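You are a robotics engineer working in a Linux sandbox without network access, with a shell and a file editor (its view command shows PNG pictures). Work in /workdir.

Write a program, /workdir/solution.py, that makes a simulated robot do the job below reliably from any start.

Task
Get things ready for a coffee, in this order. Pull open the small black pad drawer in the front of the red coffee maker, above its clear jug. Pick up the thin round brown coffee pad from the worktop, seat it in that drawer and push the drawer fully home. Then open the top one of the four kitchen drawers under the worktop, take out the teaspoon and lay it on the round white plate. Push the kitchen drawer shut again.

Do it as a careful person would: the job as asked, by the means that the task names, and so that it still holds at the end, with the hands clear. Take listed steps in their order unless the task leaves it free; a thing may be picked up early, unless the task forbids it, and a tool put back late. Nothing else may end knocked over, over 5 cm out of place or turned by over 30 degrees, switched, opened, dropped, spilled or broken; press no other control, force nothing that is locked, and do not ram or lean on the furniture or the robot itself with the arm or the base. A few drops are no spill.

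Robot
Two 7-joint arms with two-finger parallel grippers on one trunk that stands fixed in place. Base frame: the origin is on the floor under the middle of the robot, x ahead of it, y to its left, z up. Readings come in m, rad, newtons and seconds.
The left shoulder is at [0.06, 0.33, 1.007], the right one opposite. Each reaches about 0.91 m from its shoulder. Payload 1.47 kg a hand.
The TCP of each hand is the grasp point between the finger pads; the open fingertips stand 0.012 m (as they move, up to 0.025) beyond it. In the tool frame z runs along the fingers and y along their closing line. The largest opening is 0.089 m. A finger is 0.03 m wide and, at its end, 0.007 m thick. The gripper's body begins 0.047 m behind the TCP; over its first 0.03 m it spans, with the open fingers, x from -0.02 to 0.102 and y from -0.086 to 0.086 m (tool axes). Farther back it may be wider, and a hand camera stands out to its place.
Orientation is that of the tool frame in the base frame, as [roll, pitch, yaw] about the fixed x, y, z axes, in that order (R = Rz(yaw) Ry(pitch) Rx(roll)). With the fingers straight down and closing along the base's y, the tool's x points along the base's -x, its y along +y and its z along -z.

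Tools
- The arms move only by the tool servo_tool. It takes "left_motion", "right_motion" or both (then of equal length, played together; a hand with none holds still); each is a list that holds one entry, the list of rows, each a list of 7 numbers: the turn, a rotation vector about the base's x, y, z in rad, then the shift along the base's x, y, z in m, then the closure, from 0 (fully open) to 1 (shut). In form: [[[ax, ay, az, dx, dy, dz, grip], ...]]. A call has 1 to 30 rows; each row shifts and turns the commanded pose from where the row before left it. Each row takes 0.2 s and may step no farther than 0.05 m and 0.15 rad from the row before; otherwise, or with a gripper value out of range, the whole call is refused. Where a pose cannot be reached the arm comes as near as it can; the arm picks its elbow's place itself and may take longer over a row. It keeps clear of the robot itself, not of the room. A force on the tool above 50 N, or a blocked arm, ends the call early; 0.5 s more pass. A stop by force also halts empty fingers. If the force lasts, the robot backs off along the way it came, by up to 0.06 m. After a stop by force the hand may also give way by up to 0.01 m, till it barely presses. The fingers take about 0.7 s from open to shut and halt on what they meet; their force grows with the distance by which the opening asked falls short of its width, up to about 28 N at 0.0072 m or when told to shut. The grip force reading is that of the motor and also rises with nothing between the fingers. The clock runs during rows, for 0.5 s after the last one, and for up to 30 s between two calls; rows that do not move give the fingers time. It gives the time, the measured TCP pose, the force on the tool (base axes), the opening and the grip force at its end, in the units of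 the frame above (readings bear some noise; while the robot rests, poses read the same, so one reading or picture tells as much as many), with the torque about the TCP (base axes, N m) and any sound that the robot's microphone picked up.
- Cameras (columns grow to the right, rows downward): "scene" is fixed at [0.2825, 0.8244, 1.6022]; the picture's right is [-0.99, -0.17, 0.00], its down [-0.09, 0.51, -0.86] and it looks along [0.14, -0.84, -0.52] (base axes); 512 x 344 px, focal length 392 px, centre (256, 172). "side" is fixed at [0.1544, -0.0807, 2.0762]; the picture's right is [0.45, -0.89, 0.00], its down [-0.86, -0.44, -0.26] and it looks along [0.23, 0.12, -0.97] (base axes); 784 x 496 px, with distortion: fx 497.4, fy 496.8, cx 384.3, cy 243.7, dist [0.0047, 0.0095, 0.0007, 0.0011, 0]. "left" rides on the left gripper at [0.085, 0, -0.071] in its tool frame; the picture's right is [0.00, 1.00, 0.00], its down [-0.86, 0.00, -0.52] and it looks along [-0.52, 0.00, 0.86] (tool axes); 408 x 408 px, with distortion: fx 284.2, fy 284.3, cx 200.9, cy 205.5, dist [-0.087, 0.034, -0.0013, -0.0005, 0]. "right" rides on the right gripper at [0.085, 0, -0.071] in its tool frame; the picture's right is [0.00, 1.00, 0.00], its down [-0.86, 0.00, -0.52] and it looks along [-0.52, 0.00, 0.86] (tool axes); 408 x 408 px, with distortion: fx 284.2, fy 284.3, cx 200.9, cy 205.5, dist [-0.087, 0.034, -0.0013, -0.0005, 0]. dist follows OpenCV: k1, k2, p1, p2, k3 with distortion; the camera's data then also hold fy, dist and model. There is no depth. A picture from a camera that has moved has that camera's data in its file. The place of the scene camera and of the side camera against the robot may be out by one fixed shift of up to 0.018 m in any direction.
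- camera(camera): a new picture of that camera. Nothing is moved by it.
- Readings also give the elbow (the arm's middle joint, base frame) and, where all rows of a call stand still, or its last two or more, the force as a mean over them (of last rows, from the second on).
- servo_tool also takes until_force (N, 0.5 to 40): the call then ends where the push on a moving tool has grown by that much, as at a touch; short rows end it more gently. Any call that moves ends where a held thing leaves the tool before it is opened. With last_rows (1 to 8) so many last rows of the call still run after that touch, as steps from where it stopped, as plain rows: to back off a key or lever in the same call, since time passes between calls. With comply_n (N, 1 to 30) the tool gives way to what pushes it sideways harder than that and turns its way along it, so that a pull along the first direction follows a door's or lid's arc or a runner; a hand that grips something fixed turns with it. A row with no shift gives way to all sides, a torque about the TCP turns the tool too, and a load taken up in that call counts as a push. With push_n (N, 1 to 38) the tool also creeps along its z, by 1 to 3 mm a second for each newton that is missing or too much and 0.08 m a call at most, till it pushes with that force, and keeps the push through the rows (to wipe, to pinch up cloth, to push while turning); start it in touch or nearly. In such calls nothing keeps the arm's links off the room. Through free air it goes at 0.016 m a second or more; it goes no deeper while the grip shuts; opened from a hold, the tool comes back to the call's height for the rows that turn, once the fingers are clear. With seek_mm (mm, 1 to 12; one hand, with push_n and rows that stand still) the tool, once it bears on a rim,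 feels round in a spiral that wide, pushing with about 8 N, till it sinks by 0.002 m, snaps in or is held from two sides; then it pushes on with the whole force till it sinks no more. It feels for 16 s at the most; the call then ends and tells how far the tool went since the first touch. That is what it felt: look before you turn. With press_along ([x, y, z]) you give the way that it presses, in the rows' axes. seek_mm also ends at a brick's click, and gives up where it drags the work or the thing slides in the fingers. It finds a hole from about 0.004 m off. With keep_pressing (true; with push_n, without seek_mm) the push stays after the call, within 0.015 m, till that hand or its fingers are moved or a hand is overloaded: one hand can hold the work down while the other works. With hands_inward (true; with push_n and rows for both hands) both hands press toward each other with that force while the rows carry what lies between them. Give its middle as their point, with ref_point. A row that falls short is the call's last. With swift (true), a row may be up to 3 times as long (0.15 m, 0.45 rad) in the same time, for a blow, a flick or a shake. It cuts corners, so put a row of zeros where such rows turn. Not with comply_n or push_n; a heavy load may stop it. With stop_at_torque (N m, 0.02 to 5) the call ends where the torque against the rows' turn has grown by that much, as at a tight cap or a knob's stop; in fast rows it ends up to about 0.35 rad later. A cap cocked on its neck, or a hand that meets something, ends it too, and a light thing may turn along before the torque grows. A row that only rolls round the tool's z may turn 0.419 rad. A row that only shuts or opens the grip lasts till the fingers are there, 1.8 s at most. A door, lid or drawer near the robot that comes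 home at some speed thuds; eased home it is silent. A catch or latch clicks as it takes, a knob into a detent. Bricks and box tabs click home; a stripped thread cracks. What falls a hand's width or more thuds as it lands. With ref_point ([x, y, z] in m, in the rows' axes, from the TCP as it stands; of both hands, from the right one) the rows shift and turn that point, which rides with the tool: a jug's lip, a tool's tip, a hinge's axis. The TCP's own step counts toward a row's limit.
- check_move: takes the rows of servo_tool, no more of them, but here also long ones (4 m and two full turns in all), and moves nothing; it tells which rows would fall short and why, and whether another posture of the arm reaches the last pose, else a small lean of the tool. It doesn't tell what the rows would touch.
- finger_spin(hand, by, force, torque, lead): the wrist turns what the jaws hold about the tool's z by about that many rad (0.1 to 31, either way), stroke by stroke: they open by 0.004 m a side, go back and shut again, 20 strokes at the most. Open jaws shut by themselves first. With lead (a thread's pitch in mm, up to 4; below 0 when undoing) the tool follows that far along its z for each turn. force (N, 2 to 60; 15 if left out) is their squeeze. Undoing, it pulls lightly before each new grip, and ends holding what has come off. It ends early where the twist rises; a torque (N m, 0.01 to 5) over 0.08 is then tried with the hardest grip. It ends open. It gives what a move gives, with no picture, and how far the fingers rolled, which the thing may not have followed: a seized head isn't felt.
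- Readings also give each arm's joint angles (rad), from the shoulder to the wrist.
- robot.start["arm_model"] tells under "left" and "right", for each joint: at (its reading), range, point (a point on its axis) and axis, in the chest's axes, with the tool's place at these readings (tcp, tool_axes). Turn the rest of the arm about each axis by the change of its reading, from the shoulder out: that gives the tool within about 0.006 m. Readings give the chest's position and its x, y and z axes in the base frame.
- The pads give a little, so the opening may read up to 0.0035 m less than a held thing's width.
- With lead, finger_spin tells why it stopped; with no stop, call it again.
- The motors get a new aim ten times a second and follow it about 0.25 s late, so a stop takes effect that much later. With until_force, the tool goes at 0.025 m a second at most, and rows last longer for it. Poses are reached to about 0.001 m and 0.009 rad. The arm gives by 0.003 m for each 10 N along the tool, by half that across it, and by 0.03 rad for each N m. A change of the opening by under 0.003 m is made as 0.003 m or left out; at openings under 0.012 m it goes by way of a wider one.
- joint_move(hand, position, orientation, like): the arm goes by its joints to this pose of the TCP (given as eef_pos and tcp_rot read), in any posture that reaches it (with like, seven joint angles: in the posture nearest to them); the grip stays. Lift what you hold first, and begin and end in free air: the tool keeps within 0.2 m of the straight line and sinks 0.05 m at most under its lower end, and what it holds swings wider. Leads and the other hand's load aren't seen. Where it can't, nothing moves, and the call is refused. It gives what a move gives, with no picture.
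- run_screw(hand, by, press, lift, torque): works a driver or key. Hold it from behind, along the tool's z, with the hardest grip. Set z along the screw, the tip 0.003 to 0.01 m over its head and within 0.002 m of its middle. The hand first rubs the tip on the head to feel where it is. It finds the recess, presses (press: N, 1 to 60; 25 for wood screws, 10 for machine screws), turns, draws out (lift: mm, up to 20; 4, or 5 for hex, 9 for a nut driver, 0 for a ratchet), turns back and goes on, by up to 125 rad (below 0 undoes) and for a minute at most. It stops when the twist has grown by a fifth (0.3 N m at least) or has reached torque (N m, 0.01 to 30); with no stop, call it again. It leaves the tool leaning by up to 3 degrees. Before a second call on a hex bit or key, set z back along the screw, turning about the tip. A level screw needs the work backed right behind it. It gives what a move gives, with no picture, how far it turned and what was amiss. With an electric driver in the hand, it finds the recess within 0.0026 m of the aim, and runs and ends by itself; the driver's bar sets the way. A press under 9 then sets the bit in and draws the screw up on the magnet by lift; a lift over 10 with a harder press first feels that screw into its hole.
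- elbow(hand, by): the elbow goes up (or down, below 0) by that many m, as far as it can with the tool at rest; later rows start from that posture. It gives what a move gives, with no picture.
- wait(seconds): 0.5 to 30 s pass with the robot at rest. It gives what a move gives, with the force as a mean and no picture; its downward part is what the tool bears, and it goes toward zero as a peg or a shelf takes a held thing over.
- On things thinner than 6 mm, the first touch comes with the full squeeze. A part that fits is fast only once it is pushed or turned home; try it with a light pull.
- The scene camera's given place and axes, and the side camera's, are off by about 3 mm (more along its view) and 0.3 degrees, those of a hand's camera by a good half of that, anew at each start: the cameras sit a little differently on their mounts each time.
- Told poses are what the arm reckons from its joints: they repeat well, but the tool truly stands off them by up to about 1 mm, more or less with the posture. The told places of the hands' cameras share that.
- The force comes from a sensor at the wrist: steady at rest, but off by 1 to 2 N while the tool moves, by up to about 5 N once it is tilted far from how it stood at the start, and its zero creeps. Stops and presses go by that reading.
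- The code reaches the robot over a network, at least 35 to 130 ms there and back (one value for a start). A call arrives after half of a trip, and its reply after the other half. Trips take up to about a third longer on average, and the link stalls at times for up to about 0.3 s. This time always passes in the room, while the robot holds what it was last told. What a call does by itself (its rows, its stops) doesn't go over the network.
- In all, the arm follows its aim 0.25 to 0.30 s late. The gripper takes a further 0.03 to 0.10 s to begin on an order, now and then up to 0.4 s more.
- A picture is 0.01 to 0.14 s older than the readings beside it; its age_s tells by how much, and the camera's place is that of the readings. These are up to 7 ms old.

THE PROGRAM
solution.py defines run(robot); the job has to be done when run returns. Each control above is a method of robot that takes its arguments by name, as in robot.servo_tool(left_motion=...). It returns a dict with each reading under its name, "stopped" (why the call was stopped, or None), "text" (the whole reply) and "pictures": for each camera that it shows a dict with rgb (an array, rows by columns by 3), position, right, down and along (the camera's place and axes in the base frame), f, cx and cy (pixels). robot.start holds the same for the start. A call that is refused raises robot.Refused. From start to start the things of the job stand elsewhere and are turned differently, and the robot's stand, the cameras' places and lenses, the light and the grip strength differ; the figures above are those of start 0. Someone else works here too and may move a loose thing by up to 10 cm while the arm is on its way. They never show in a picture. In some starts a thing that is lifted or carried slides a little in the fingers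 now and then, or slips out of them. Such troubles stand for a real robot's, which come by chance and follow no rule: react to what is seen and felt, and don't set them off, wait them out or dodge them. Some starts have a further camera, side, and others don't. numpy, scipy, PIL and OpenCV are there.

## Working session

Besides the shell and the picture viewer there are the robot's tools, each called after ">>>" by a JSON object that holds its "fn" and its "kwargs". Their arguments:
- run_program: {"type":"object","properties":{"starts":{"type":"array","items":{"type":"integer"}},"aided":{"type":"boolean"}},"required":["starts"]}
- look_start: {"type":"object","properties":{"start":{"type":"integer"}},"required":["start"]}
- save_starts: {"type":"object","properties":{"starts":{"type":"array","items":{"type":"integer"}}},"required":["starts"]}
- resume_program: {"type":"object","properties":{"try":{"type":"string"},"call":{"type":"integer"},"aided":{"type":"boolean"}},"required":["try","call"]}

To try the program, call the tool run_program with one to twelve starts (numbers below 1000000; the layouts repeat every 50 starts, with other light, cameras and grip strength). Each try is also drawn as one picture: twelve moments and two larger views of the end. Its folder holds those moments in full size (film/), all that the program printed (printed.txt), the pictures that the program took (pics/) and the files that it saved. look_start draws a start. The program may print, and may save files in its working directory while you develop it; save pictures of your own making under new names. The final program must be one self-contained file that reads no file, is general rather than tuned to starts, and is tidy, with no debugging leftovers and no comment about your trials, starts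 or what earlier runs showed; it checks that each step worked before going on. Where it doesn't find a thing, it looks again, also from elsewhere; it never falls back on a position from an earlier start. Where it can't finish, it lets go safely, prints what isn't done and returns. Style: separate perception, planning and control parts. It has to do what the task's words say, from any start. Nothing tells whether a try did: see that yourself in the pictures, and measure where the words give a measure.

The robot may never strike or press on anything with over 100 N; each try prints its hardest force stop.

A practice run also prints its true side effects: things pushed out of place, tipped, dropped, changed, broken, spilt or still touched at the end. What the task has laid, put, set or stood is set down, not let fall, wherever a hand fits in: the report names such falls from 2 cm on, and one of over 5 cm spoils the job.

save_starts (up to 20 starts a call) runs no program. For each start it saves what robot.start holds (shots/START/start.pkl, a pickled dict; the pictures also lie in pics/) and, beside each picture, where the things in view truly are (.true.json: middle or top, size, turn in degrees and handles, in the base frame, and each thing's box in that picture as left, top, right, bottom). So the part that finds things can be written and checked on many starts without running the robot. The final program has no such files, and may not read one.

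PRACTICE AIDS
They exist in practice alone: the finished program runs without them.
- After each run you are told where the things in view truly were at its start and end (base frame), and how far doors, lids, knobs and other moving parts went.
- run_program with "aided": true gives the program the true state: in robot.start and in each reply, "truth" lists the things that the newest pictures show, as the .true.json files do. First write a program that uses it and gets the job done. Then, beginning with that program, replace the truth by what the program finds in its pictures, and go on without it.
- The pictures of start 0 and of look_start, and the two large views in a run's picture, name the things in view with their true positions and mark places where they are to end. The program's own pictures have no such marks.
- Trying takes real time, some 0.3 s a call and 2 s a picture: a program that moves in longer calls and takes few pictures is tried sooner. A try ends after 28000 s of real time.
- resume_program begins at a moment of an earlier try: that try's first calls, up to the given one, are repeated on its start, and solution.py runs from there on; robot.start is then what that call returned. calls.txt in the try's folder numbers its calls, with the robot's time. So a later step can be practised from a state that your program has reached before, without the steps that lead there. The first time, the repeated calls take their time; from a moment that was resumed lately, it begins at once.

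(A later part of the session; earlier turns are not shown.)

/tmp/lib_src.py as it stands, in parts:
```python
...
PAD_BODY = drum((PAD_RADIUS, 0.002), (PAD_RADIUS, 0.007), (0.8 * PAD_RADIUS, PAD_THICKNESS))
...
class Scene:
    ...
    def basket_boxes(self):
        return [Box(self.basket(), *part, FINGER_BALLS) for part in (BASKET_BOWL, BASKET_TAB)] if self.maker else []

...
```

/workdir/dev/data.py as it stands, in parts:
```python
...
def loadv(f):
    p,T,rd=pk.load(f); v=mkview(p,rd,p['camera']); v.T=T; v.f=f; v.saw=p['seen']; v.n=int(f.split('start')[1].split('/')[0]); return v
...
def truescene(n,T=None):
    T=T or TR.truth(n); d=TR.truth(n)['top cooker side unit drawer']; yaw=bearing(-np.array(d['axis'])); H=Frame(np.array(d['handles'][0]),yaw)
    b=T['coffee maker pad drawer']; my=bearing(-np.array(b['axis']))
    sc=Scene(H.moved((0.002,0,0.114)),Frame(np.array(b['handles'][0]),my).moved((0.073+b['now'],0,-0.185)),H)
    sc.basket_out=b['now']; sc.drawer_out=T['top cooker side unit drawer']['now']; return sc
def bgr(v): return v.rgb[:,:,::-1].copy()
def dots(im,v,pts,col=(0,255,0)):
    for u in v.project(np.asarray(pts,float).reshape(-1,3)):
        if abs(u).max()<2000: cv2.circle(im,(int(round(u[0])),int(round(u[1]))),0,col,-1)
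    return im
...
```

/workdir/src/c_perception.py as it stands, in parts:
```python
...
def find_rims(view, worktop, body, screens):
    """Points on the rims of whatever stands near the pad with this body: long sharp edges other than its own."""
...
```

>>> {"fn": "run_program", "kwargs": {"starts": [1100,1102,1110,1111,1112,1114,1115,1117,1118,1121,1122,1124], "aided": true}}

```text
start 1100: the program ran to its end; ended at 587 s after 390 calls; force stops 0; side effects: plateh was pushed out of place; picture: runs/063_start1100/film.png
truly, at the start (base frame, m): coffee maker pad drawer middle [0.764, -0.05, 1.09], slid to -0.0 (shut 0.0, open 0.115); coffee pad middle [0.543, 0.052, 0.915], turned 78.0 degrees; coffee basket top [0.775, -0.05, 1.083], turned -90.0 degrees; top cooker side unit drawer middle [0.725, 0.143, 0.778], slid to 0.0 (shut 0.0, open 0.475); plate 2h top [0.577, -0.176, 0.915], turned 1.0 degrees
truly, at the end (base frame, m): coffee maker pad drawer middle [0.763, -0.047, 1.09], slid to 0.0 (shut 0.0, open 0.115); coffee pad middle [0.773, -0.044, 1.089], turned -114.0 degrees; top cooker side unit drawer middle [0.725, 0.143, 0.778], slid to 0.0 (shut 0.0, open 0.475); teaspoon middle [0.516, -0.249, 0.926], turned -63.0 degrees; plate 2h top [0.518, -0.253, 0.915], turned -4.0 degrees
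truly, parts that move: coffee maker pad drawer slides from 0 (shut) to 115 (open) mm: -0 at the start, -0 to 111.5 on the way, 0 at the end; top cooker side unit drawer slides from 0 (shut) to 475 (open) mm: 0 at the start, 0 to 346.9 on the way, 0 at the end; egg boiler switch turns from -10 (shut) to 10 (open) degrees: -10 at the start, -10 to -10 on the way, -10 at the end; coffee maker switch turns from -10 (shut) to 10 (open) degrees: -10 at the start, -10 to -10 on the way, -10 at the end; toaster browning dial turns from 0 (shut) to 250 (open) degrees: 100 at the start, 100 to 100 on the way, 100 at the end; toaster cancel button slides from 0 (shut) to 2 (open) mm: -0 at the start, -0 to -0 on the way, -0 at the end; toaster lever slides from 0 (shut) to 76 (open) mm: -0 at the start, -0 to -0 on the way, -0 at the end; coffee maker socket switch turns from -10 (shut) to 10 (open) degrees: 10 at the start, 10 to 10 on the way, 10 at the end
Trying to seat the coffee pad in its drawer: the pad did not get to the drawer.
Trying to seat the coffee pad in its drawer: no hand has room and reach for it.
Trying to seat the coffee pad in its drawer: no hand has room and reach for it.
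Trying to seat the coffee pad in its drawer: no hand has room and reach for it.
undone []

start 1102: the program ran to its end; ended at 409 s after 232 calls; force stops 0; side effects: none; picture: runs/063_start1102/film.png
truly, at the start (base frame, m): coffee maker pad drawer middle [0.764, -0.05, 1.09], slid to -0.0 (shut 0.0, open 0.115); coffee pad middle [0.552, 0.072, 0.915], turned 143.0 degrees; coffee basket top [0.775, -0.05, 1.083], turned -90.0 degrees; top cooker side unit drawer middle [0.725, 0.143, 0.778], slid to 0.0 (shut 0.0, open 0.475); plate 2h top [0.6, -0.22, 0.915], turned 0.0 degrees
truly, at the end (base frame, m): coffee maker pad drawer middle [0.763, -0.049, 1.09], slid to 0.0 (shut 0.0, open 0.115); coffee pad middle [0.775, -0.048, 1.089], turned 120.0 degrees; top cooker side unit drawer middle [0.725, 0.143, 0.778], slid to 0.0 (shut 0.0, open 0.475); teaspoon middle [0.596, -0.217, 0.926], turned 116.0 degrees; plate 2h top [0.599, -0.22, 0.915], turned 0.0 degrees
truly, parts that move: coffee maker pad drawer slides from 0 (shut) to 115 (open) mm: -0 at the start, -0 to 109.6 on the way, 0 at the end; top cooker side unit drawer slides from 0 (shut) to 475 (open) mm: 0 at the start, 0 to 350.1 on the way, 0 at the end; egg boiler switch turns from -10 (shut) to 10 (open) degrees: -10 at the start, -10 to -10 on the way, -10 at the end; coffee maker switch turns from -10 (shut) to 10 (open) degrees: -10 at the start, -10 to -10 on the way, -10 at the end; toaster browning dial turns from 0 (shut) to 250 (open) degrees: 100 at the start, 100 to 100 on the way, 100 at the end; toaster lever slides from 0 (shut) to 76 (open) mm: -0 at the start, -0 to -0 on the way, -0 at the end; coffee maker socket switch turns from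 -10 (shut) to 10 (open) degrees: 10 at the start, 10 to 10 on the way, 10 at the end; second cooker side unit drawer slides from 0 (shut) to 475 (open) mm: 0 at the start, 0 to 0 on the way, 0 at the end
undone []

start 1110: the program ran to its end; ended at 499 s after 269 calls; force stops 0; side effects: none; picture: runs/063_start1110/film.png
truly, at the start (base frame, m): coffee maker pad drawer middle [0.764, -0.1, 1.09], slid to -0.0 (shut 0.0, open 0.115); coffee pad middle [0.533, 0.021, 0.915], turned -9.0 degrees; coffee basket top [0.775, -0.1, 1.083], turned -90.0 degrees; top cooker side unit drawer middle [0.725, 0.093, 0.778], slid to 0.0 (shut 0.0, open 0.475); plate 2h top [0.6, -0.27, 0.915], turned 0.0 degrees
truly, at the end (base frame, m): coffee maker pad drawer middle [0.764, -0.099, 1.09], slid to 0.0 (shut 0.0, open 0.115); coffee pad middle [0.776, -0.099, 1.089], turned 11.0 degrees; top cooker side unit drawer middle [0.725, 0.093, 0.778], slid to 0.0 (shut 0.0, open 0.475); teaspoon middle [0.601, -0.268, 0.927], turned 72.0 degrees; plate 2h top [0.599, -0.27, 0.915], turned 0.0 degrees
truly, parts that move: coffee maker pad drawer slides from 0 (shut) to 115 (open) mm: -0 at the start, -0 to 111.3 on the way, 0 at the end; top cooker side unit drawer slides from 0 (shut) to 475 (open) mm: 0 at the start, 0 to 347.3 on the way, 0 at the end; egg boiler switch turns from -10 (shut) to 10 (open) degrees: -10 at the start, -10 to -10 on the way, -10 at the end; coffee maker switch turns from -10 (shut) to 10 (open) degrees: -10 at the start, -10 to -10 on the way, -10 at the end; coffee maker socket switch turns from -10 (shut) to 10 (open) degrees: 10 at the start, 10 to 10 on the way, 10 at the end; toaster browning dial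 turns from 0 (shut) to 250 (open) degrees: 100 at the start, 100 to 100 on the way, 100 at the end; second cooker side unit drawer slides from 0 (shut) to 475 (open) mm: 0 at the start, 0 to 0 on the way, 0 at the end; toaster lever slides from 0 (shut) to 76 (open) mm: -0 at the start, -0 to -0 on the way, -0 at the end
Trying to lay the teaspoon on the plate: the teaspoon did not come up.
undone []

start 1111: the program ran to its end; ended at 408 s after 233 calls; force stops 0; side effects: none; picture: runs/063_start1111/film.png
truly, at the start (base frame, m): coffee maker pad drawer middle [0.714, -0.05, 1.09], slid to -0.0 (shut 0.0, open 0.115); coffee pad middle [0.567, 0.05, 0.915], turned -119.0 degrees; coffee basket top [0.725, -0.05, 1.083], turned -90.0 degrees; top cooker side unit drawer middle [0.675, 0.143, 0.778], slid to 0.0 (shut 0.0, open 0.475); plate 2h top [0.55, -0.22, 0.915], turned 0.0 degrees; plate middle [0.55, -0.22, 0.921], turned 0.0 degrees
truly, at the end (base frame, m): coffee maker pad drawer middle [0.714, -0.05, 1.09], slid to 0.0 (shut 0.0, open 0.115); coffee pad middle [0.724, -0.051, 1.089], turned -119.0 degrees; coffee basket top [0.725, -0.05, 1.083], turned -90.0 degrees; top cooker side unit drawer middle [0.675, 0.143, 0.778], slid to 0.0 (shut 0.0, open 0.475); teaspoon middle [0.551, -0.22, 0.926], turned -177.0 degrees; plate 2h top [0.55, -0.22, 0.915], turned 0.0 degrees
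truly, parts that move: coffee maker pad drawer slides from 0 (shut) to 115 (open) mm: -0 at the start, -0 to 111.3 on the way, 0 at the end; top cooker side unit drawer slides from 0 (shut) to 475 (open) mm: 0 at the start, 0 to 295.9 on the way, 0 at the end; coffee maker switch turns from -10 (shut) to 10 (open) degrees: -10 at the start, -10 to -10 on the way, -10 at the end; coffee maker socket switch turns from -10 (shut) to 10 (open) degrees: 10 at the start, 10 to 10 on the way, 10 at the end; toaster browning dial turns from 0 (shut) to 250 (open) degrees: 100 at the start, 100 to 100 on the way, 100 at the end; toaster cancel button slides from 0 (shut) to 2 (open) mm: -0 at the start, -0 to -0 on the way, -0 at the end; second cooker side unit drawer slides from 0 (shut) to 475 (open) mm: 0 at the start, 0 to 0 on the way, 0 at the end; toaster lever slides from 0 (shut) to 76 (open) mm: -0 at the start, -0 to -0 on the way, -0 at the end
undone []

start 1112: the program ran to its end; ended at 386 s after 211 calls; force stops 0; side effects: none; picture: runs/063_start1112/film.png
truly, at the start (base frame, m): coffee maker pad drawer middle [0.764, -0.05, 1.09], slid to -0.0 (shut 0.0, open 0.115); coffee pad middle [0.577, 0.082, 0.915], turned 28.0 degrees; coffee basket top [0.775, -0.05, 1.083], turned -90.0 degrees; top cooker side unit drawer middle [0.725, 0.143, 0.778], slid to 0.0 (shut 0.0, open 0.475); plate 2h top [0.567, -0.293, 0.915], turned -175.0 degrees; coffee pad dish middle [0.6, 0.2, 0.922], turned -90.0 degrees
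truly, at the end (base frame, m): coffee maker pad drawer middle [0.763, -0.049, 1.09], slid to 0.0 (shut 0.0, open 0.115); coffee pad middle [0.774, -0.049, 1.089], turned -17.0 degrees; top cooker side unit drawer middle [0.725, 0.143, 0.778], slid to 0.0 (shut 0.0, open 0.475); teaspoon middle [0.567, -0.292, 0.926], turned 73.0 degrees; plate 2h top [0.567, -0.293, 0.915], turned -175.0 degrees
truly, parts that move: coffee maker pad drawer slides from 0 (shut) to 115 (open) mm: -0 at the start, -0 to 112.5 on the way, 0 at the end; top cooker side unit drawer slides from 0 (shut) to 475 (open) mm: 0 at the start, 0 to 348.5 on the way, 0 at the end; egg boiler switch turns from -10 (shut) to 10 (open) degrees: -10 at the start, -10 to -10 on the way, -10 at the end; coffee maker switch turns from -10 (shut) to 10 (open) degrees: -10 at the start, -10 to -10 on the way, -10 at the end; toaster browning dial turns from 0 (shut) to 250 (open) degrees: 100 at the start, 100 to 100 on the way, 100 at the end; toaster cancel button slides from 0 (shut) to 2 (open) mm: -0 at the start, -0 to -0 on the way, -0 at the end; toaster lever slides from 0 (shut) to 76 (open) mm: -0 at the start, -0 to -0 on the way, -0 at the end; coffee maker socket switch turns from -10 (shut) to 10 (open) degrees: 10 at the start, 10 to 10 on the way, 10 at the end
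undone []

start 1114: the program ran to its end; ended at 385 s after 223 calls; force stops 0; side effects: none; picture: runs/063_start1114/film.png
truly, at the start (base frame, m): coffee maker pad drawer middle [0.714, 0.0, 1.09], slid to -0.0 (shut 0.0, open 0.115); coffee pad middle [0.474, 0.103, 0.915], turned -69.0 degrees; coffee basket top [0.725, 0.0, 1.083], turned -90.0 degrees; top cooker side unit drawer middle [0.675, 0.193, 0.778], slid to 0.0 (shut 0.0, open 0.475); plate 2h top [0.515, -0.163, 0.915], turned -98.0 degrees; plate middle [0.515, -0.163, 0.921], turned -98.0 degrees; coffee pad dish middle [0.55, 0.25, 0.922], turned -90.0 degrees
truly, at the end (base frame, m): coffee maker pad drawer middle [0.714, -0.002, 1.09], slid to 0.0 (shut 0.0, open 0.115); coffee pad middle [0.727, -0.001, 1.089], turned -67.0 degrees; top cooker side unit drawer middle [0.675, 0.193, 0.778], slid to 0.0 (shut 0.0, open 0.475); teaspoon middle [0.511, -0.165, 0.926], turned 42.0 degrees; plate 2h top [0.515, -0.163, 0.915], turned -98.0 degrees
truly, parts that move: coffee maker pad drawer slides from 0 (shut) to 115 (open) mm: -0 at the start, -0 to 111.4 on the way, 0 at the end; top cooker side unit drawer slides from 0 (shut) to 475 (open) mm: 0 at the start, 0 to 300 on the way, 0 at the end; egg boiler switch turns from -10 (shut) to 10 (open) degrees: -10 at the start, -10 to -10 on the way, -10 at the end; coffee maker switch turns from -10 (shut) to 10 (open) degrees: -10 at the start, -10 to -10 on the way, -10 at the end; toaster browning dial turns from 0 (shut) to 250 (open) degrees: 100 at the start, 100 to 100 on the way, 100 at the end; toaster lever slides from 0 (shut) to 76 (open) mm: -0 at the start, -0 to -0 on the way, -0 at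 the end; coffee maker socket switch turns from -10 (shut) to 10 (open) degrees: 10 at the start, 10 to 10 on the way, 10 at the end; second cooker side unit drawer slides from 0 (shut) to 475 (open) mm: 0 at the start, 0 to 0 on the way, 0 at the end
undone []

start 1115: the program ran to its end; ended at 443 s after 267 calls; force stops 0; side effects: none; picture: runs/063_start1115/film.png
truly, at the start (base frame, m): coffee maker pad drawer middle [0.764, -0.05, 1.09], slid to -0.0 (shut 0.0, open 0.115); coffee pad middle [0.636, 0.067, 0.915], turned 118.0 degrees; coffee basket top [0.775, -0.05, 1.083], turned -90.0 degrees; top cooker side unit drawer middle [0.725, 0.143, 0.778], slid to 0.0 (shut 0.0, open 0.475); plate 2h top [0.573, -0.208, 0.915], turned 99.0 degrees
truly, at the end (base frame, m): coffee maker pad drawer middle [0.764, -0.05, 1.09], slid to 0.0 (shut 0.0, open 0.115); coffee pad middle [0.774, -0.05, 1.089], turned 118.0 degrees; top cooker side unit drawer middle [0.725, 0.143, 0.778], slid to 0.0 (shut 0.0, open 0.475); teaspoon middle [0.567, -0.207, 0.926], turned -28.0 degrees; plate 2h top [0.573, -0.208, 0.915], turned 99.0 degrees
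truly, parts that move: coffee maker pad drawer slides from 0 (shut) to 115 (open) mm: -0 at the start, -0 to 111.4 on the way, 0 at the end; top cooker side unit drawer slides from 0 (shut) to 475 (open) mm: 0 at the start, 0 to 347.9 on the way, 0 at the end; egg boiler switch turns from -10 (shut) to 10 (open) degrees: -10 at the start, -10 to -10 on the way, -10 at the end; coffee maker switch turns from -10 (shut) to 10 (open) degrees: -10 at the start, -10 to -10 on the way, -10 at the end; toaster browning dial turns from 0 (shut) to 250 (open) degrees: 100 at the start, 100 to 100 on the way, 100 at the end; toaster cancel button slides from 0 (shut) to 2 (open) mm: -0 at the start, -0 to -0 on the way, -0 at the end; toaster lever slides from 0 (shut) to 76 (open) mm: -0 at the start, -0 to -0 on the way, -0 at the end; coffee maker socket switch turns from -10 (shut) to 10 (open) degrees: 10 at the start, 10 to 10 on the way, 10 at the end
Trying to push the kitchen drawer shut: the fingers missed the drawer.
undone []

start 1117: the program ran to its end; ended at 350 s after 208 calls; force stops 0; side effects: none; picture: runs/063_start1117/film.png
truly, at the start (base frame, m): coffee maker pad drawer middle [0.764, -0.05, 1.09], slid to -0.0 (shut 0.0, open 0.115); coffee pad middle [0.628, 0.072, 0.915], turned 122.0 degrees; coffee basket top [0.775, -0.05, 1.083], turned -90.0 degrees; top cooker side unit drawer middle [0.725, 0.143, 0.778], slid to -0.0 (shut 0.0, open 0.475); plate 2h top [0.6, -0.22, 0.915], turned 0.0 degrees
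truly, at the end (base frame, m): coffee maker pad drawer middle [0.763, -0.051, 1.09], slid to 0.0 (shut 0.0, open 0.115); coffee pad middle [0.774, -0.05, 1.089], turned 99.0 degrees; top cooker side unit drawer middle [0.725, 0.143, 0.778], slid to 0.0 (shut 0.0, open 0.475); teaspoon middle [0.598, -0.221, 0.926], turned -16.0 degrees; plate 2h top [0.6, -0.22, 0.915], turned 0.0 degrees
truly, parts that move: coffee maker pad drawer slides from 0 (shut) to 115 (open) mm: -0 at the start, -0 to 112.1 on the way, 0 at the end; top cooker side unit drawer slides from 0 (shut) to 475 (open) mm: -0 at the start, -0 to 347.6 on the way, 0 at the end; egg boiler switch turns from -10 (shut) to 10 (open) degrees: -10 at the start, -10 to -10 on the way, -10 at the end; coffee maker switch turns from -10 (shut) to 10 (open) degrees: -10 at the start, -10 to -10 on the way, -10 at the end; coffee maker socket switch turns from -10 (shut) to 10 (open) degrees: 10 at the start, 10 to 10 on the way, 10 at the end; toaster browning dial turns from 0 (shut) to 250 (open) degrees: 100 at the start, 100 to 100 on the way, 100 at the end; toaster lever slides from 0 (shut) to 76 (open) mm: -0 at the start, -0 to -0 on the way, -0 at the end; second cooker side unit drawer slides from 0 (shut) to 475 (open) mm: 0 at the start, 0 to 0 on the way, 0 at the end
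undone []

start 1118: the program ran to its end; ended at 375 s after 215 calls; force stops 0; side effects: none; picture: runs/063_start1118/film.png
truly, at the start (base frame, m): coffee maker pad drawer middle [0.764, 0.0, 1.09], slid to -0.0 (shut 0.0, open 0.115); coffee pad middle [0.554, 0.129, 0.915], turned 71.0 degrees; coffee basket top [0.775, 0.0, 1.083], turned -90.0 degrees; top cooker side unit drawer middle [0.725, 0.193, 0.778], slid to 0.0 (shut 0.0, open 0.475); plate 2h top [0.574, -0.233, 0.915], turned 5.0 degrees
truly, at the end (base frame, m): coffee maker pad drawer middle [0.764, 0.001, 1.09], slid to 0.0 (shut 0.0, open 0.115); coffee pad middle [0.776, 0.004, 1.089], turned 116.0 degrees; top cooker side unit drawer middle [0.725, 0.193, 0.778], slid to 0.0 (shut 0.0, open 0.475); teaspoon middle [0.585, -0.234, 0.926], turned -120.0 degrees; plate 2h top [0.574, -0.233, 0.915], turned 5.0 degrees
truly, parts that move: coffee maker pad drawer slides from 0 (shut) to 115 (open) mm: -0 at the start, -0 to 109.8 on the way, 0 at the end; top cooker side unit drawer slides from 0 (shut) to 475 (open) mm: 0 at the start, 0 to 348 on the way, 0 at the end; coffee maker switch turns from -10 (shut) to 10 (open) degrees: -10 at the start, -10 to -10 on the way, -10 at the end; toaster browning dial turns from 0 (shut) to 250 (open) degrees: 100 at the start, 100 to 100 on the way, 100 at the end; toaster lever slides from 0 (shut) to 76 (open) mm: -0 at the start, -0 to -0 on the way, -0 at the end; coffee maker socket switch turns from -10 (shut) to 10 (open) degrees: 10 at the start, 10 to 10 on the way, 10 at the end; second cooker side unit drawer slides from 0 (shut) to 475 (open) mm: 0 at the start, 0 to 0 on the way, 0 at the end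; egg boiler switch turns from -10 (shut) to 10 (open) degrees: -10 at the start, -10 to -10 on the way, -10 at the end
undone []

start 1121: the program ran to its end; ended at 339 s after 207 calls; force stops 0; side effects: none; picture: runs/063_start1121/film.png
truly, at the start (base frame, m): coffee maker pad drawer middle [0.714, -0.05, 1.09], slid to -0.0 (shut 0.0, open 0.115); coffee pad middle [0.572, 0.067, 0.915], turned 26.0 degrees; coffee basket top [0.725, -0.05, 1.083], turned -90.0 degrees; top cooker side unit drawer middle [0.675, 0.143, 0.778], slid to 0.0 (shut 0.0, open 0.475); plate 2h top [0.501, -0.199, 0.915], turned 91.0 degrees; tongs middle [0.495, -0.675, 0.925], turned 95.0 degrees; coffee pad dish middle [0.55, 0.2, 0.922], turned -90.0 degrees
truly, at the end (base frame, m): coffee maker pad drawer middle [0.714, -0.051, 1.09], slid to 0.0 (shut 0.0, open 0.115); coffee pad middle [0.726, -0.051, 1.089], turned 27.0 degrees; top cooker side unit drawer middle [0.675, 0.143, 0.778], slid to 0.0 (shut 0.0, open 0.475); teaspoon middle [0.497, -0.196, 0.926], turned -36.0 degrees; plate 2h top [0.501, -0.199, 0.915], turned 91.0 degrees
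truly, parts that move: coffee maker pad drawer slides from 0 (shut) to 115 (open) mm: -0 at the start, -0 to 110.5 on the way, 0 at the end; top cooker side unit drawer slides from 0 (shut) to 475 (open) mm: 0 at the start, 0 to 297.4 on the way, 0 at the end; egg boiler switch turns from -10 (shut) to 10 (open) degrees: -10 at the start, -10 to -10 on the way, -10 at the end; coffee maker switch turns from -10 (shut) to 10 (open) degrees: -10 at the start, -10 to -10 on the way, -10 at the end; toaster browning dial turns from 0 (shut) to 250 (open) degrees: 100 at the start, 100 to 100 on the way, 100 at the end; coffee maker socket switch turns from -10 (shut) to 10 (open) degrees: 10 at the start, 10 to 10 on the way, 10 at the end; second cooker side unit drawer slides from 0 (shut) to 475 (open) mm: 0 at the start, 0 to 0 on the way, 0 at the end; third cooker side unit drawer slides from 0 (shut) to 475 (open) mm: 0 at the start, 0 to 0 on the way, 0 at the end
undone []

start 1122: the program ran to its end; ended at 398 s after 225 calls; force stops 0; side effects: none; picture: runs/063_start1122/film.png
truly, at the start (base frame, m): coffee maker pad drawer middle [0.714, -0.1, 1.09], slid to -0.0 (shut 0.0, open 0.115); coffee pad middle [0.53, 0.027, 0.915], turned 170.0 degrees; coffee basket top [0.725, -0.1, 1.083], turned -90.0 degrees; top cooker side unit drawer middle [0.675, 0.093, 0.778], slid to 0.0 (shut 0.0, open 0.475); plate 2h top [0.512, -0.17, 0.915], turned -179.0 degrees; plate middle [0.512, -0.17, 0.921], turned -179.0 degrees
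truly, at the end (base frame, m): coffee maker pad drawer middle [0.714, -0.099, 1.09], slid to 0.0 (shut 0.0, open 0.115); coffee pad middle [0.724, -0.098, 1.089], turned -145.0 degrees; top cooker side unit drawer middle [0.675, 0.093, 0.778], slid to 0.0 (shut 0.0, open 0.475); teaspoon middle [0.509, -0.167, 0.926], turned -1.0 degrees; plate 2h top [0.512, -0.17, 0.915], turned -179.0 degrees
truly, parts that move: coffee maker pad drawer slides from 0 (shut) to 115 (open) mm: -0 at the start, -0 to 112.2 on the way, 0 at the end; top cooker side unit drawer slides from 0 (shut) to 475 (open) mm: 0 at the start, 0 to 301.8 on the way, 0 at the end; egg boiler switch turns from -10 (shut) to 10 (open) degrees: -10 at the start, -10 to -10 on the way, -10 at the end; coffee maker switch turns from -10 (shut) to 10 (open) degrees: -10 at the start, -10 to -10 on the way, -10 at the end; coffee maker socket switch turns from -10 (shut) to 10 (open) degrees: 10 at the start, 10 to 10 on the way, 10 at the end; toaster browning dial turns from 0 (shut) to 250 (open) degrees: 100 at the start, 100 to 100 on the way, 100 at the end; toaster cancel button slides from 0 (shut) to 2 (open) mm: -0 at the start, -0 to -0 on the way, -0 at the end; toaster lever slides from 0 (shut) to 76 (open) mm: -0 at the start, -0 to -0 on the way, -0 at the end
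undone []

start 1124: the program ran to its end; ended at 493 s after 264 calls; force stops 0; side effects: none; picture: runs/063_start1124/film.png
truly, at the start (base frame, m): coffee maker pad drawer middle [0.764, -0.1, 1.09], slid to -0.0 (shut 0.0, open 0.115); coffee pad middle [0.569, 0.023, 0.915], turned -34.0 degrees; coffee basket top [0.775, -0.1, 1.083], turned -90.0 degrees; top cooker side unit drawer middle [0.725, 0.093, 0.778], slid to 0.0 (shut 0.0, open 0.475); plate 2h top [0.556, -0.293, 0.915], turned 84.0 degrees
truly, at the end (base frame, m): coffee maker pad drawer middle [0.764, -0.1, 1.09], slid to 0.0 (shut 0.0, open 0.115); coffee pad middle [0.774, -0.103, 1.089], turned -12.0 degrees; top cooker side unit drawer middle [0.725, 0.093, 0.778], slid to 0.0 (shut 0.0, open 0.475); teaspoon middle [0.548, -0.29, 0.926], turned -74.0 degrees; plate 2h top [0.556, -0.293, 0.915], turned 84.0 degrees
truly, parts that move: coffee maker pad drawer slides from 0 (shut) to 115 (open) mm: -0 at the start, -0 to 111.6 on the way, 0 at the end; top cooker side unit drawer slides from 0 (shut) to 475 (open) mm: 0 at the start, 0 to 349.6 on the way, 0 at the end; egg boiler switch turns from -10 (shut) to 10 (open) degrees: -10 at the start, -10 to -10 on the way, -10 at the end; coffee maker switch turns from -10 (shut) to 10 (open) degrees: -10 at the start, -10 to -10 on the way, -10 at the end; coffee maker socket switch turns from -10 (shut) to 10 (open) degrees: 10 at the start, 10 to 10 on the way, 10 at the end; toaster browning dial turns from 0 (shut) to 250 (open) degrees: 100 at the start, 100 to 100 on the way, 100 at the end; second cooker side unit drawer slides from 0 (shut) to 475 (open) mm: 0 at the start, 0 to 0 on the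 way, 0 at the end; toaster lever slides from 0 (shut) to 76 (open) mm: -0 at the start, -0 to -0 on the way, -0 at the end
Trying to lay the teaspoon on the plate: the teaspoon did not come up.
undone []
```

```bash
cd /workdir; sed -n '/STEP seat/,/STEP open the top/p' runs/063_start1100/log.txt | grep -vE "view |set_width" | cut -c1-135 | head -75
```

```text
STEP seat the coffee pad in its drawer 1 t 48.4
  PAD err [-1, 2, -6] at [63, 35, 0]
  PLAN left pad 0.61
  PADAHEAD err [0, 2, -6]
     feel l t 64.4 p [541, 54, 930] F [0.1, 0.3, 1.5] w 0.0821 FELT
     carry_pad l t 68.2 p [541, 54, 980] F [0.6, 0.3, 0.7] w 0.0651 
     carry_pad l t 72.1 p [615, 15, 1157] F [0.6, 0.3, 0.9] w 0.0 stopped in row 16 (left hand): the held thing left the tool; the comm
  MAKER err [-1, 2, -1] 0.0 out 110 true 112 pad None truepad [-32, -42, -168] 180
CHECK False
STEP seat the coffee pad in its drawer 2 t 80.5
  PROPPED ([7, 17, -3], 91) true [151, -112, 6] tilt 180
  NOPLAN begin 72
  MAKER err [-1, 2, -1] 0.0 out 110 true 112 pad None truepad [-32, -42, -168] 180
CHECK False
STEP seat the coffee pad in its drawer 3 t 96.8
  PROPPED ([8, 17, -3], 91) true [151, -112, 6] tilt 180
  NOPLAN begin 72
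  MAKER err [-1, 3, -1] 0.0 out 110 true 112 pad None truepad [-32, -42, -168] 180
CHECK False
STEP seat the coffee pad in its drawer 4 t 112.3
  PROPPED ([9, 17, -3], 88) true [151, -112, 6] tilt 180
  NOPLAN begin 72
  MAKER err [-1, 2, -1] 0.0 out 110 true 112 pad None truepad [-32, -42, -168] 180
CHECK False
STEP seat the coffee pad in its drawer 5 t 130.5
  PAD err [1, 2, -6] at [152, -110, 0]
  NOPLAN seat_pad 112
     slide l t 142.8 p [576, -47, 1100] F [1.2, 0.6, 2.1] w 0.0621 
     clamp l t 145.3 p [575, -48, 1100] F [1.7, 1.1, 1.9] w 0.04 
     slide_home l t 149.8 p [672, -48, 1100] F [-0.4, 0.0, 2.0] w 0.04 
     slide_home l t 153.9 p [688, -48, 1100] F [0.3, 0.8, 2.2] w 0.04 FELT heard: thud
     slide_home l t 155.3 p [688, -48, 1100] F [-5.6, 2.4, 2.0] w 0.04 
     feel l t 168.2 p [631, -90, 959] F [0.5, 0.4, 1.1] w 0.0 FELT
     drag l t 169.0 p [631, -90, 959] F [0.4, 0.4, 0.9] w 0.0 
     drag l t 176.5 p [580, -170, 956] F [0.8, 2.0, 1.7] w 0.0 
  SLIDEPAD [152, -110, 0] [-50, -80, 0]
  MAKER err [-2, 1, -1] 0.0 out 0 true 0 pad None truepad [-144, -43, -168] 180
CHECK False
STEP seat the coffee pad in its drawer 6 t 181.8
  MAKER err [-1, 2, 0] 0.0 out 0 true 0 pad None truepad [-144, -43, -168] 180
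     slide l t 196.0 p [686, -48, 1100] F [1.4, 0.6, 1.9] w 0.0621 
     clamp l t 198.3 p [685, -48, 1100] F [1.5, -1.1, 2.1] w 0.04 
     slide l t 202.2 p [574, -47, 1100] F [3.3, 2.6, 2.6] w 0.04 
  MAKER err [-1, 4, 0] 0.6 out 110 true 110 pad None truepad [-33, -44, -168] 180
CHECK False
STEP seat the coffee pad in its drawer 7 t 207.4
  PAD err [0, 2, -5] at [151, -109, 0]
  NOPLAN seat_pad 224
     slide l t 224.1 p [575, -46, 1100] F [1.5, 0.2, 2.2] w 0.0621 
     clamp l t 226.6 p [575, -46, 1102] F [2.6, -0.7, 2.9] w 0.04 
     slide_home l t 231.2 p [671, -47, 1101] F [-1.4, -0.9, 2.5] w 0.04 
     slide_home l t 235.2 p [686, -47, 1101] F [0.0, -1.1, 2.9] w 0.04 FELT
     slide_home l t 236.6 p [686, -47, 1101] F [-3.9, 0.5, 2.4] w 0.04 
     feel l t 252.2 p [631, -90, 949] F [0.7, 0.3, 1.7] w 0.0 FELT
     drag l t 253.0 p [631, -90, 949] F [0.7, 0.2, 2.8] w 0.0 
     drag l t 257.8 p [630, -151, 949] F [0.8, 1.0, 3.6] w 0.0 
  SLIDEPAD [151, -109, 0] [0, -60, 0]
  MAKER err [0, 3, 0] 0.6 out 0 true 0 pad None truepad [-144, -106, -168] 180
CHECK False
STEP seat the coffee pad in its drawer 8 t 265.0
  MAKER err [-1, 2, 0] 0.3 out 0 true 0 pad None truepad [-144, -106, -168] 180
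     slide l t 277.8 p [685, -45, 1101] F [1.4, 0.5, 2.1] w 0.0621 
     clamp l t 280.2 p [685, -46, 1101] F [0.7, -2.6, 2.1] w 0.04 
     slide l t 284.2 p [574, -44, 1101] F [3.2, 2.8, 2.1] w 0.04 
  MAKER err [0, 3, 0] 0.3 out 110 true 110 pad None truepad [-33, -107, -168] 180
CHECK False
STEP seat the coffee pad in its drawer 9 t 289.5
  PAD err [1, 2, -5] at [150, -170, 0]
  PLAN right pad 0.64
  PADAHEAD err [2, -1, -5]
     feel r t 313.5 p [633, -151, 930] F [0.4, -1.4, 2.0] w 0.0821 FELT
     carry_pad r t 317.4 p [632, -150, 980] F [0.9, -1.5, 0.9] w 0.0656 
     carry_pad r t 321.4 p [666, -44, 1156] F [1.1, -1.1, 1.2] w 0.0656 
     feel r t 324.3 p [666, -45, 1123] F [0.9, -1.2, 1.2] w 0.0656 
  MAKER err [-1, 1, 0] 0.3 out 109 true 110 pad [0, 3, 173] truepad [-2, 4, 6] 180
```

View /workdir/runs/063_start1100/film.png

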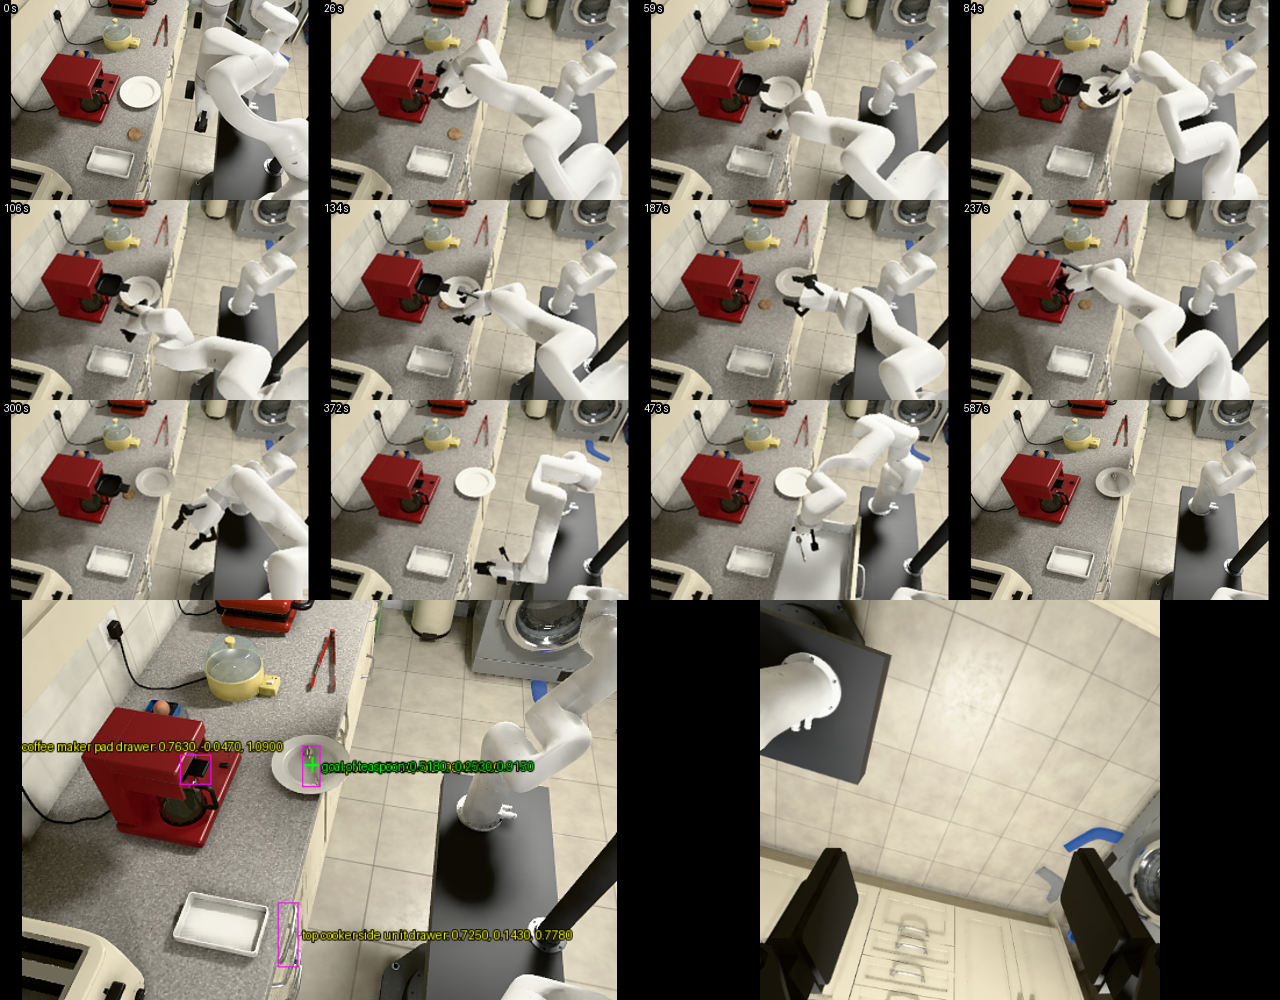

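```bash
cd /workdir; grep -n "def find_rims" -A32 src/c_perception.py; grep -n "def find_fallen_pad" -A36 src/c_perception.py; ls runs/063_start1100/*.pkl | head -24 | xargs -n1 basename | tr '\n' ' '; cd dev; dev=1 python3 - <<'E'
from data import *
fs=sorted(glob.glob('/workdir/runs/063_start1100/*.pkl'))
ims=[]
for f in [f for f in fs if 'proppedpad' in f][:2]+[f for f in fs if f.endswith('_pad.pkl')][1:2]:
    v=loadv(f); im=bgr(v); sc=truescene(0,v.T)
    pad=np.append(v.T['coffee pad']['centre'][:2],sc.kitchen.origin[2])
    r=find_rims(v,sc.kitchen,pad+PAD_BODY,sc.basket_boxes()); dots(im,v,r); ims.append(im); print(f,len(r))
cv2.imwrite('/workdir/view/m.png',np.hstack(ims))
E
```

```text
393:def find_rims(view, worktop, body, screens):
394-    """Points on the rims of whatever stands near the pad with this body: long sharp edges other than its own."""
395-    pad = body.mean(0)
396-    points = grid(Frame(pad + 0.013 * UP, worktop.heading), *2 * [np.arange(-0.12, 0.12, FINE)])
397-    itself = view.read(view.within(pad + 1.05 * (body - pad)).open, points)[0] > 0
398-    seen = in_sight(view, points, screens) & ~itself & (worktop.to_local(points)[..., 0] > 0.015)
399-    edges = edge_field(view, points, ndimage.binary_erosion(seen, iterations=2))
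400-    aligned = np.abs(ndimage.gaussian_filter(edges, 3)) > 0.2
401-    lines, _ = ndimage.label(aligned & (np.abs(edges) > 0.45), np.ones((3, 3)))
402-    apart = np.linalg.norm((points - pad)[..., :2], axis=-1) > PAD_RADIUS + 0.015
403-    return points[(lines > 0) & np.isin(lines, lines[apart])]
404-
405-
406-def white_image(view):
407-    return np.min(view.colour - np.median(view.colour, axis=(0, 1)), axis=2) / 0.4
408-
409-
410-def find_plate(view, worktop, spans, least):
411-    """The point on the worktop under the middle of the white plate, or None."""
412-    image = white_image(view)
413-    middle, fall = find_disc(view, image, PLATE_RADIUS, worktop.moved((0, 0, PLATE_RIM)), spans)
414-    if fall < least:
415-        return None
416-    rough = Frame(middle - PLATE_RIM * UP, 0.0)
417-    return fit_outline([view], [image], [PLATE_BODY], rough, SLIDING, (2, 1))[0].origin
418-
419-
420-def spoon_outline():
421-    """Points all round the spoon's edge."""
422-    side = SPOON * (1, -1, 1)
423-    corners = np.vstack([SPOON, side[-2::-1]])
424-    way = np.append(0, np.cumsum(np.linalg.norm(np.diff(corners, axis=0), axis=1)))
425-    return np.column_stack([np.interp(np.arange(0, way[-1], 0.0025), way, coordinate) for coordinate in corners.T])
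345:def find_fallen_pad(views, worktop, spans):
346-    """The pose of the middle of a pad that may lean or lie on something, from views of different sides; or None."""
347-    images = [brown_image(view) * view.open for view in views]
348-    points = grid(worktop, *(np.arange(*span, 0.004) for span in spans)).reshape(-1, 3)
349-    points = points + np.arange(0.005, 0.045, 0.005)[:, None, None] * UP
350-    brown = np.prod([view.read(blur(image, 15), points)[0] for view, image in zip(views, images)], axis=0)
351-    middle = points[np.unravel_index(brown.argmax(), brown.shape)]
352-
353-    def pose(offsets):
354-        return Pose(middle + offsets[:3], Rotation.from_rotvec(np.append(offsets[3:], 0) / PAD_RADIUS).as_matrix())
355-
356-    def covered(offsets):
357-        body = pose(offsets).carry(CENTRED_PAD)
358-        return [image[view.within(body).open > 0] - 0.4 for view, image in zip(views, images)]
359-
360-    def score(offsets):
361-        return sum(map(np.sum, covered(offsets)))
362-
363-    tilts = [np.append(np.zeros(3), tilt) for tilt in product(PAD_RADIUS * rad(np.arange(-90, 91, 15)), repeat=2)
364-             if np.hypot(*tilt) <= PAD_RADIUS * np.pi / 2]
365-    fits = [(start, *climb(lambda offsets: score(start + offsets), np.full(5, 0.004)))
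366-            for start in sorted(tilts, key=score)[-4:]]
367-    start, offsets, _ = max(fits, key=lambda fit: fit[2])
368-    borne_out = all(len(values) > 400 and values.mean() > 0.25 for values in covered(start + offsets))
369-    return pose(start + offsets) if borne_out else None
370-
371-
372-def in_sight(view, points, screens):
373-    seen = view.read(view.open, points)[1]
374-    for screen in screens:
375-        seen &= ~screen.hides(view.eye, points, 0.004)
376-    return seen
377-
378-
379-FINE = 0.0012  # the mesh of the grids in which edges are looked for
380-
381-
01_worktop.pkl 02_worktop.pkl 03_worktop.pkl 04_worktop.pkl 05_maker.pkl 06_maker.pkl 07_basket.pkl 08_pad.pkl 09_padahead.pkl 10_basket.pkl 11_proppedpad.pkl 12_proppedpad.pkl 13_basket.pkl 14_proppedpad.pkl 15_proppedpad.pkl 16_basket.pkl 17_proppedpad.pkl 18_proppedpad.pkl 19_basket.pkl 20_pad.pkl 21_basket.pkl 22_maker.pkl 23_maker.pkl 24_basket.pkl /workdir/runs/063_start1100/11_proppedpad.pkl 1513
/workdir/runs/063_start1100/12_proppedpad.pkl 2376
/workdir/runs/063_start1100/20_pad.pkl 1255
```

View /workdir/view/m.png

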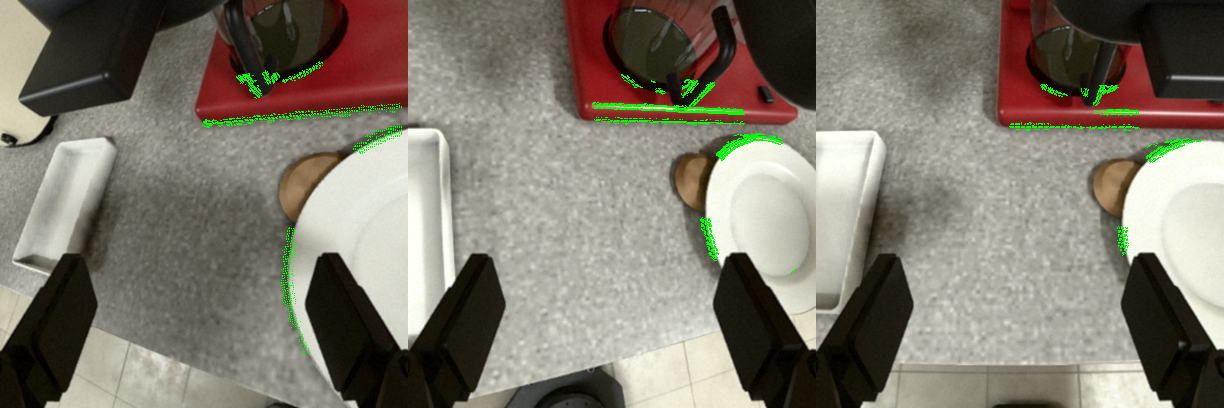

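```bash
cd /workdir; grep -n "^class View" -A62 src/c_perception.py; grep -n "^def find_disc" -A24 src/c_perception.py; grep -n "^def find_pad" -A14 src/c_perception.py; grep -n "def hides" -A12 src/a_geometry.py; grep -n "^def grid" -A6 src/*.py
```

```text
5:class View:
6-    """A picture with the geometry of its camera. A hand's camera has part of it hidden by that hand."""
7-
8-    def __init__(self, picture, tool=None, width=None):
9-        self.colour = np.log(picture["rgb"].astype(np.float32) + 6)
10-        self.eye = np.array(picture["position"], float)
11-        self.axes = np.array([picture["right"], picture["down"], picture["along"]], float)
12-        self.focal = np.array([picture["f"], picture.get("fy", picture["f"])], float)
13-        self.centre = np.array([picture["cx"], picture["cy"]], float)
14-        self.distortion = np.array(picture.get("dist", np.zeros(5)), float)
15-        self.open = np.zeros(self.colour.shape[:2], np.uint8)
16-        self.open[2:-2, 2:-2] = 1
17-        if tool is not None:
18-            for part in hand_in_view(width):
19-                self.paint(self.open, tool.carry(part), 0)
20-
21-    def project(self, points):
22-        local = (points - self.eye) @ self.axes.T
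23-        x, y = np.moveaxis(local[..., :2] / np.maximum(local[..., 2:], 1e-3), -1, 0)
24-        k1, k2, p1, p2, k3 = self.distortion
25-        square = np.minimum(x * x + y * y, 2.0)
26-        scale = 1 + square * (k1 + square * (k2 + square * k3)) + 2 * np.clip(p1 * y + p2 * x, -0.1, 0.1)
27-        return np.stack([x * scale + p2 * square, y * scale + p1 * square], -1) * self.focal + self.centre
28-
29-    def on_level(self, pixels, height):
30-        """The points at that height which the pixels show."""
31-        matrix = np.array([[self.focal[0], 0, self.centre[0]], [0, self.focal[1], self.centre[1]], [0, 0, 1]])
32-        flat = cv2.undistortPoints(np.reshape(pixels, (-1, 1, 2)).astype(float), matrix, self.distortion)[:, 0]
33-        rays = np.column_stack([flat, np.ones(len(flat))]) @ self.axes
34-        return self.eye + rays * (height - self.eye[2]) / np.minimum(rays[:, 2:], -1e-3)
35-
36-    def paint(self, mask, points, value):
37-        """Fill what the convex body with these corners covers."""
38-        corners = np.round(16 * np.clip(self.project(points), -20000, 20000)).astype(np.int32)
39-        cv2.fillConvexPoly(mask, cv2.convexHull(corners), value, shift=4)
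40-
41-    def within(self, points):
42-        """The same view, but with only that in sight which the convex body with these corners covers."""
43-        part, covered = copy(self), np.zeros_like(self.open)
44-        self.paint(covered, points, 1)
45-        part.open = self.open * covered
46-        return part
47-
48-    def read(self, image, points):
49-        """An image's values where the points appear, and whether they are in sight."""
50-        pixels = np.clip(self.project(points), -9, 9999).astype(np.float32).reshape(-1, points.shape[-2], 2)
51-        values = cv2.remap(image.astype(np.float32, copy=False), pixels, None, cv2.INTER_LINEAR,
52-                           borderMode=cv2.BORDER_REPLICATE)
53-        seen = cv2.remap(self.open, pixels, None, cv2.INTER_NEAREST) > 0
54-        return values.reshape(points.shape[:-1] + image.shape[2:]), seen.reshape(points.shape[:-1])
55-
56-    @property
57-    def brightness(self):
58-        return self.colour.mean(axis=2)
59-
60-    @property
61-    def warmth(self):
62-        return self.colour[..., 0] - self.colour[..., 2]
63-
64-    @property
65-    def redness(self):
66-        return self.colour[..., 0] - self.colour[..., 1]
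67-
308:def find_disc(view, image, radius, frame, spans):
309-    """The middle of the circle in the frame's level round which the image falls most, and by how much.
310-
311-    spans are the ranges of x and y to search. Rim that is out of sight counts against a circle."""
312-    step = min(0.003, radius / 20)
313-    points = grid(frame, *(np.arange(low - radius, high + radius, step) for low, high in spans))
314-    values, seen = view.read(image, points)
315-    seen = ndimage.binary_erosion(seen, iterations=2)
316-    slopes = -4 * np.array(np.gradient(blur(values, 1.0))) * seen
317-    slopes /= np.maximum(1, np.hypot(*slopes))
318-    half = 1 + int(radius / step)
319-    offsets = np.mgrid[-half:half + 1, -half:half + 1]
320-    lengths = np.maximum(np.hypot(*offsets), 1)
321-    ring = np.maximum(0, 1.5 - np.abs(lengths - radius / step))
322-    ring /= ring.sum()
323-    fall = sum(sum_under(slope, ring * offset / lengths) for slope, offset in zip(slopes, offsets))
324-    fall /= 0.3 + 0.7 * sum_under(seen, ring)
325-    return points[np.unravel_index(fall.argmax(), fall.shape)], fall.max()
326-
327-
328-def brown_image(view):
329-    warmth, redness, brightness = (blur(image, 0.7) - np.median(image)
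330-                                   for image in (view.warmth, view.redness, view.brightness))
331-    return (np.clip(warmth / 0.4, 0, 1) * np.clip(redness / 0.04 - 1, 0, 1) * np.clip((0.42 - redness) / 0.08, 0, 1)
332-            * np.clip((warmth - 1.4 * redness) / 0.04, 0, 1) * (brightness > -1.25))
335:def find_pad(view, support, spans, least):
336-    """The point under the middle of the pad that lies on the level of the support, or None."""
337-    image = brown_image(view)
338-    middle, fall = find_disc(view, image, PAD_RADIUS, support.moved((0, 0, PAD_THICKNESS / 2)), spans)
339-    if fall < least:
340-        return None
341-    rough = Frame(middle - PAD_THICKNESS / 2 * UP, 0.0)
342-    return fit_outline([view], [image], [PAD_BODY], rough, SLIDING, (2, 1))[0].origin
343-
344-
345-def find_fallen_pad(views, worktop, spans):
346-    """The pose of the middle of a pad that may lean or lie on something, from views of different sides; or None."""
347-    images = [brown_image(view) * view.open for view in views]
348-    points = grid(worktop, *(np.arange(*span, 0.004) for span in spans)).reshape(-1, 3)
349-    points = points + np.arange(0.005, 0.045, 0.005)[:, None, None] * UP
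122:    def hides(self, eye, points, margin):
123-        """Whether the box, grown by the margin, lies between the eye and each point."""
124-        start = self.frame.to_local(eye)
125-        ways = self.frame.to_local(points) - start + 1e-9
126-        low, high = (np.subtract(self.low, margin) - start) / ways, (np.add(self.high, margin) - start) / ways
127-        enter, leave = np.minimum(low, high).max(-1), np.maximum(low, high).min(-1)
128-        return (enter < leave) & (enter < 1) & (leave > 0)
129-
130-
131-def distances(points, boxes):
132-    """How far each ball's middle (second last axis) is from the nearest box that counts for it."""
133-    free = np.full(points.shape[:-1], np.inf)
134-    for box in boxes:
src/c_perception.py:73:def grid(frame, xs, ys):
src/c_perception.py-74-    """Points of a frame's level plane; rows go along x, columns along y."""
src/c_perception.py-75-    return frame.to_base(np.stack(np.meshgrid(xs, ys, [0.0], indexing="ij"), -1)[:, :, 0])
src/c_perception.py-76-
src/c_perception.py-77-
src/c_perception.py-78-def blur(image, spread):
src/c_perception.py-79-    return cv2.GaussianBlur(np.asarray(image, np.float32), (0, 0), spread)
```

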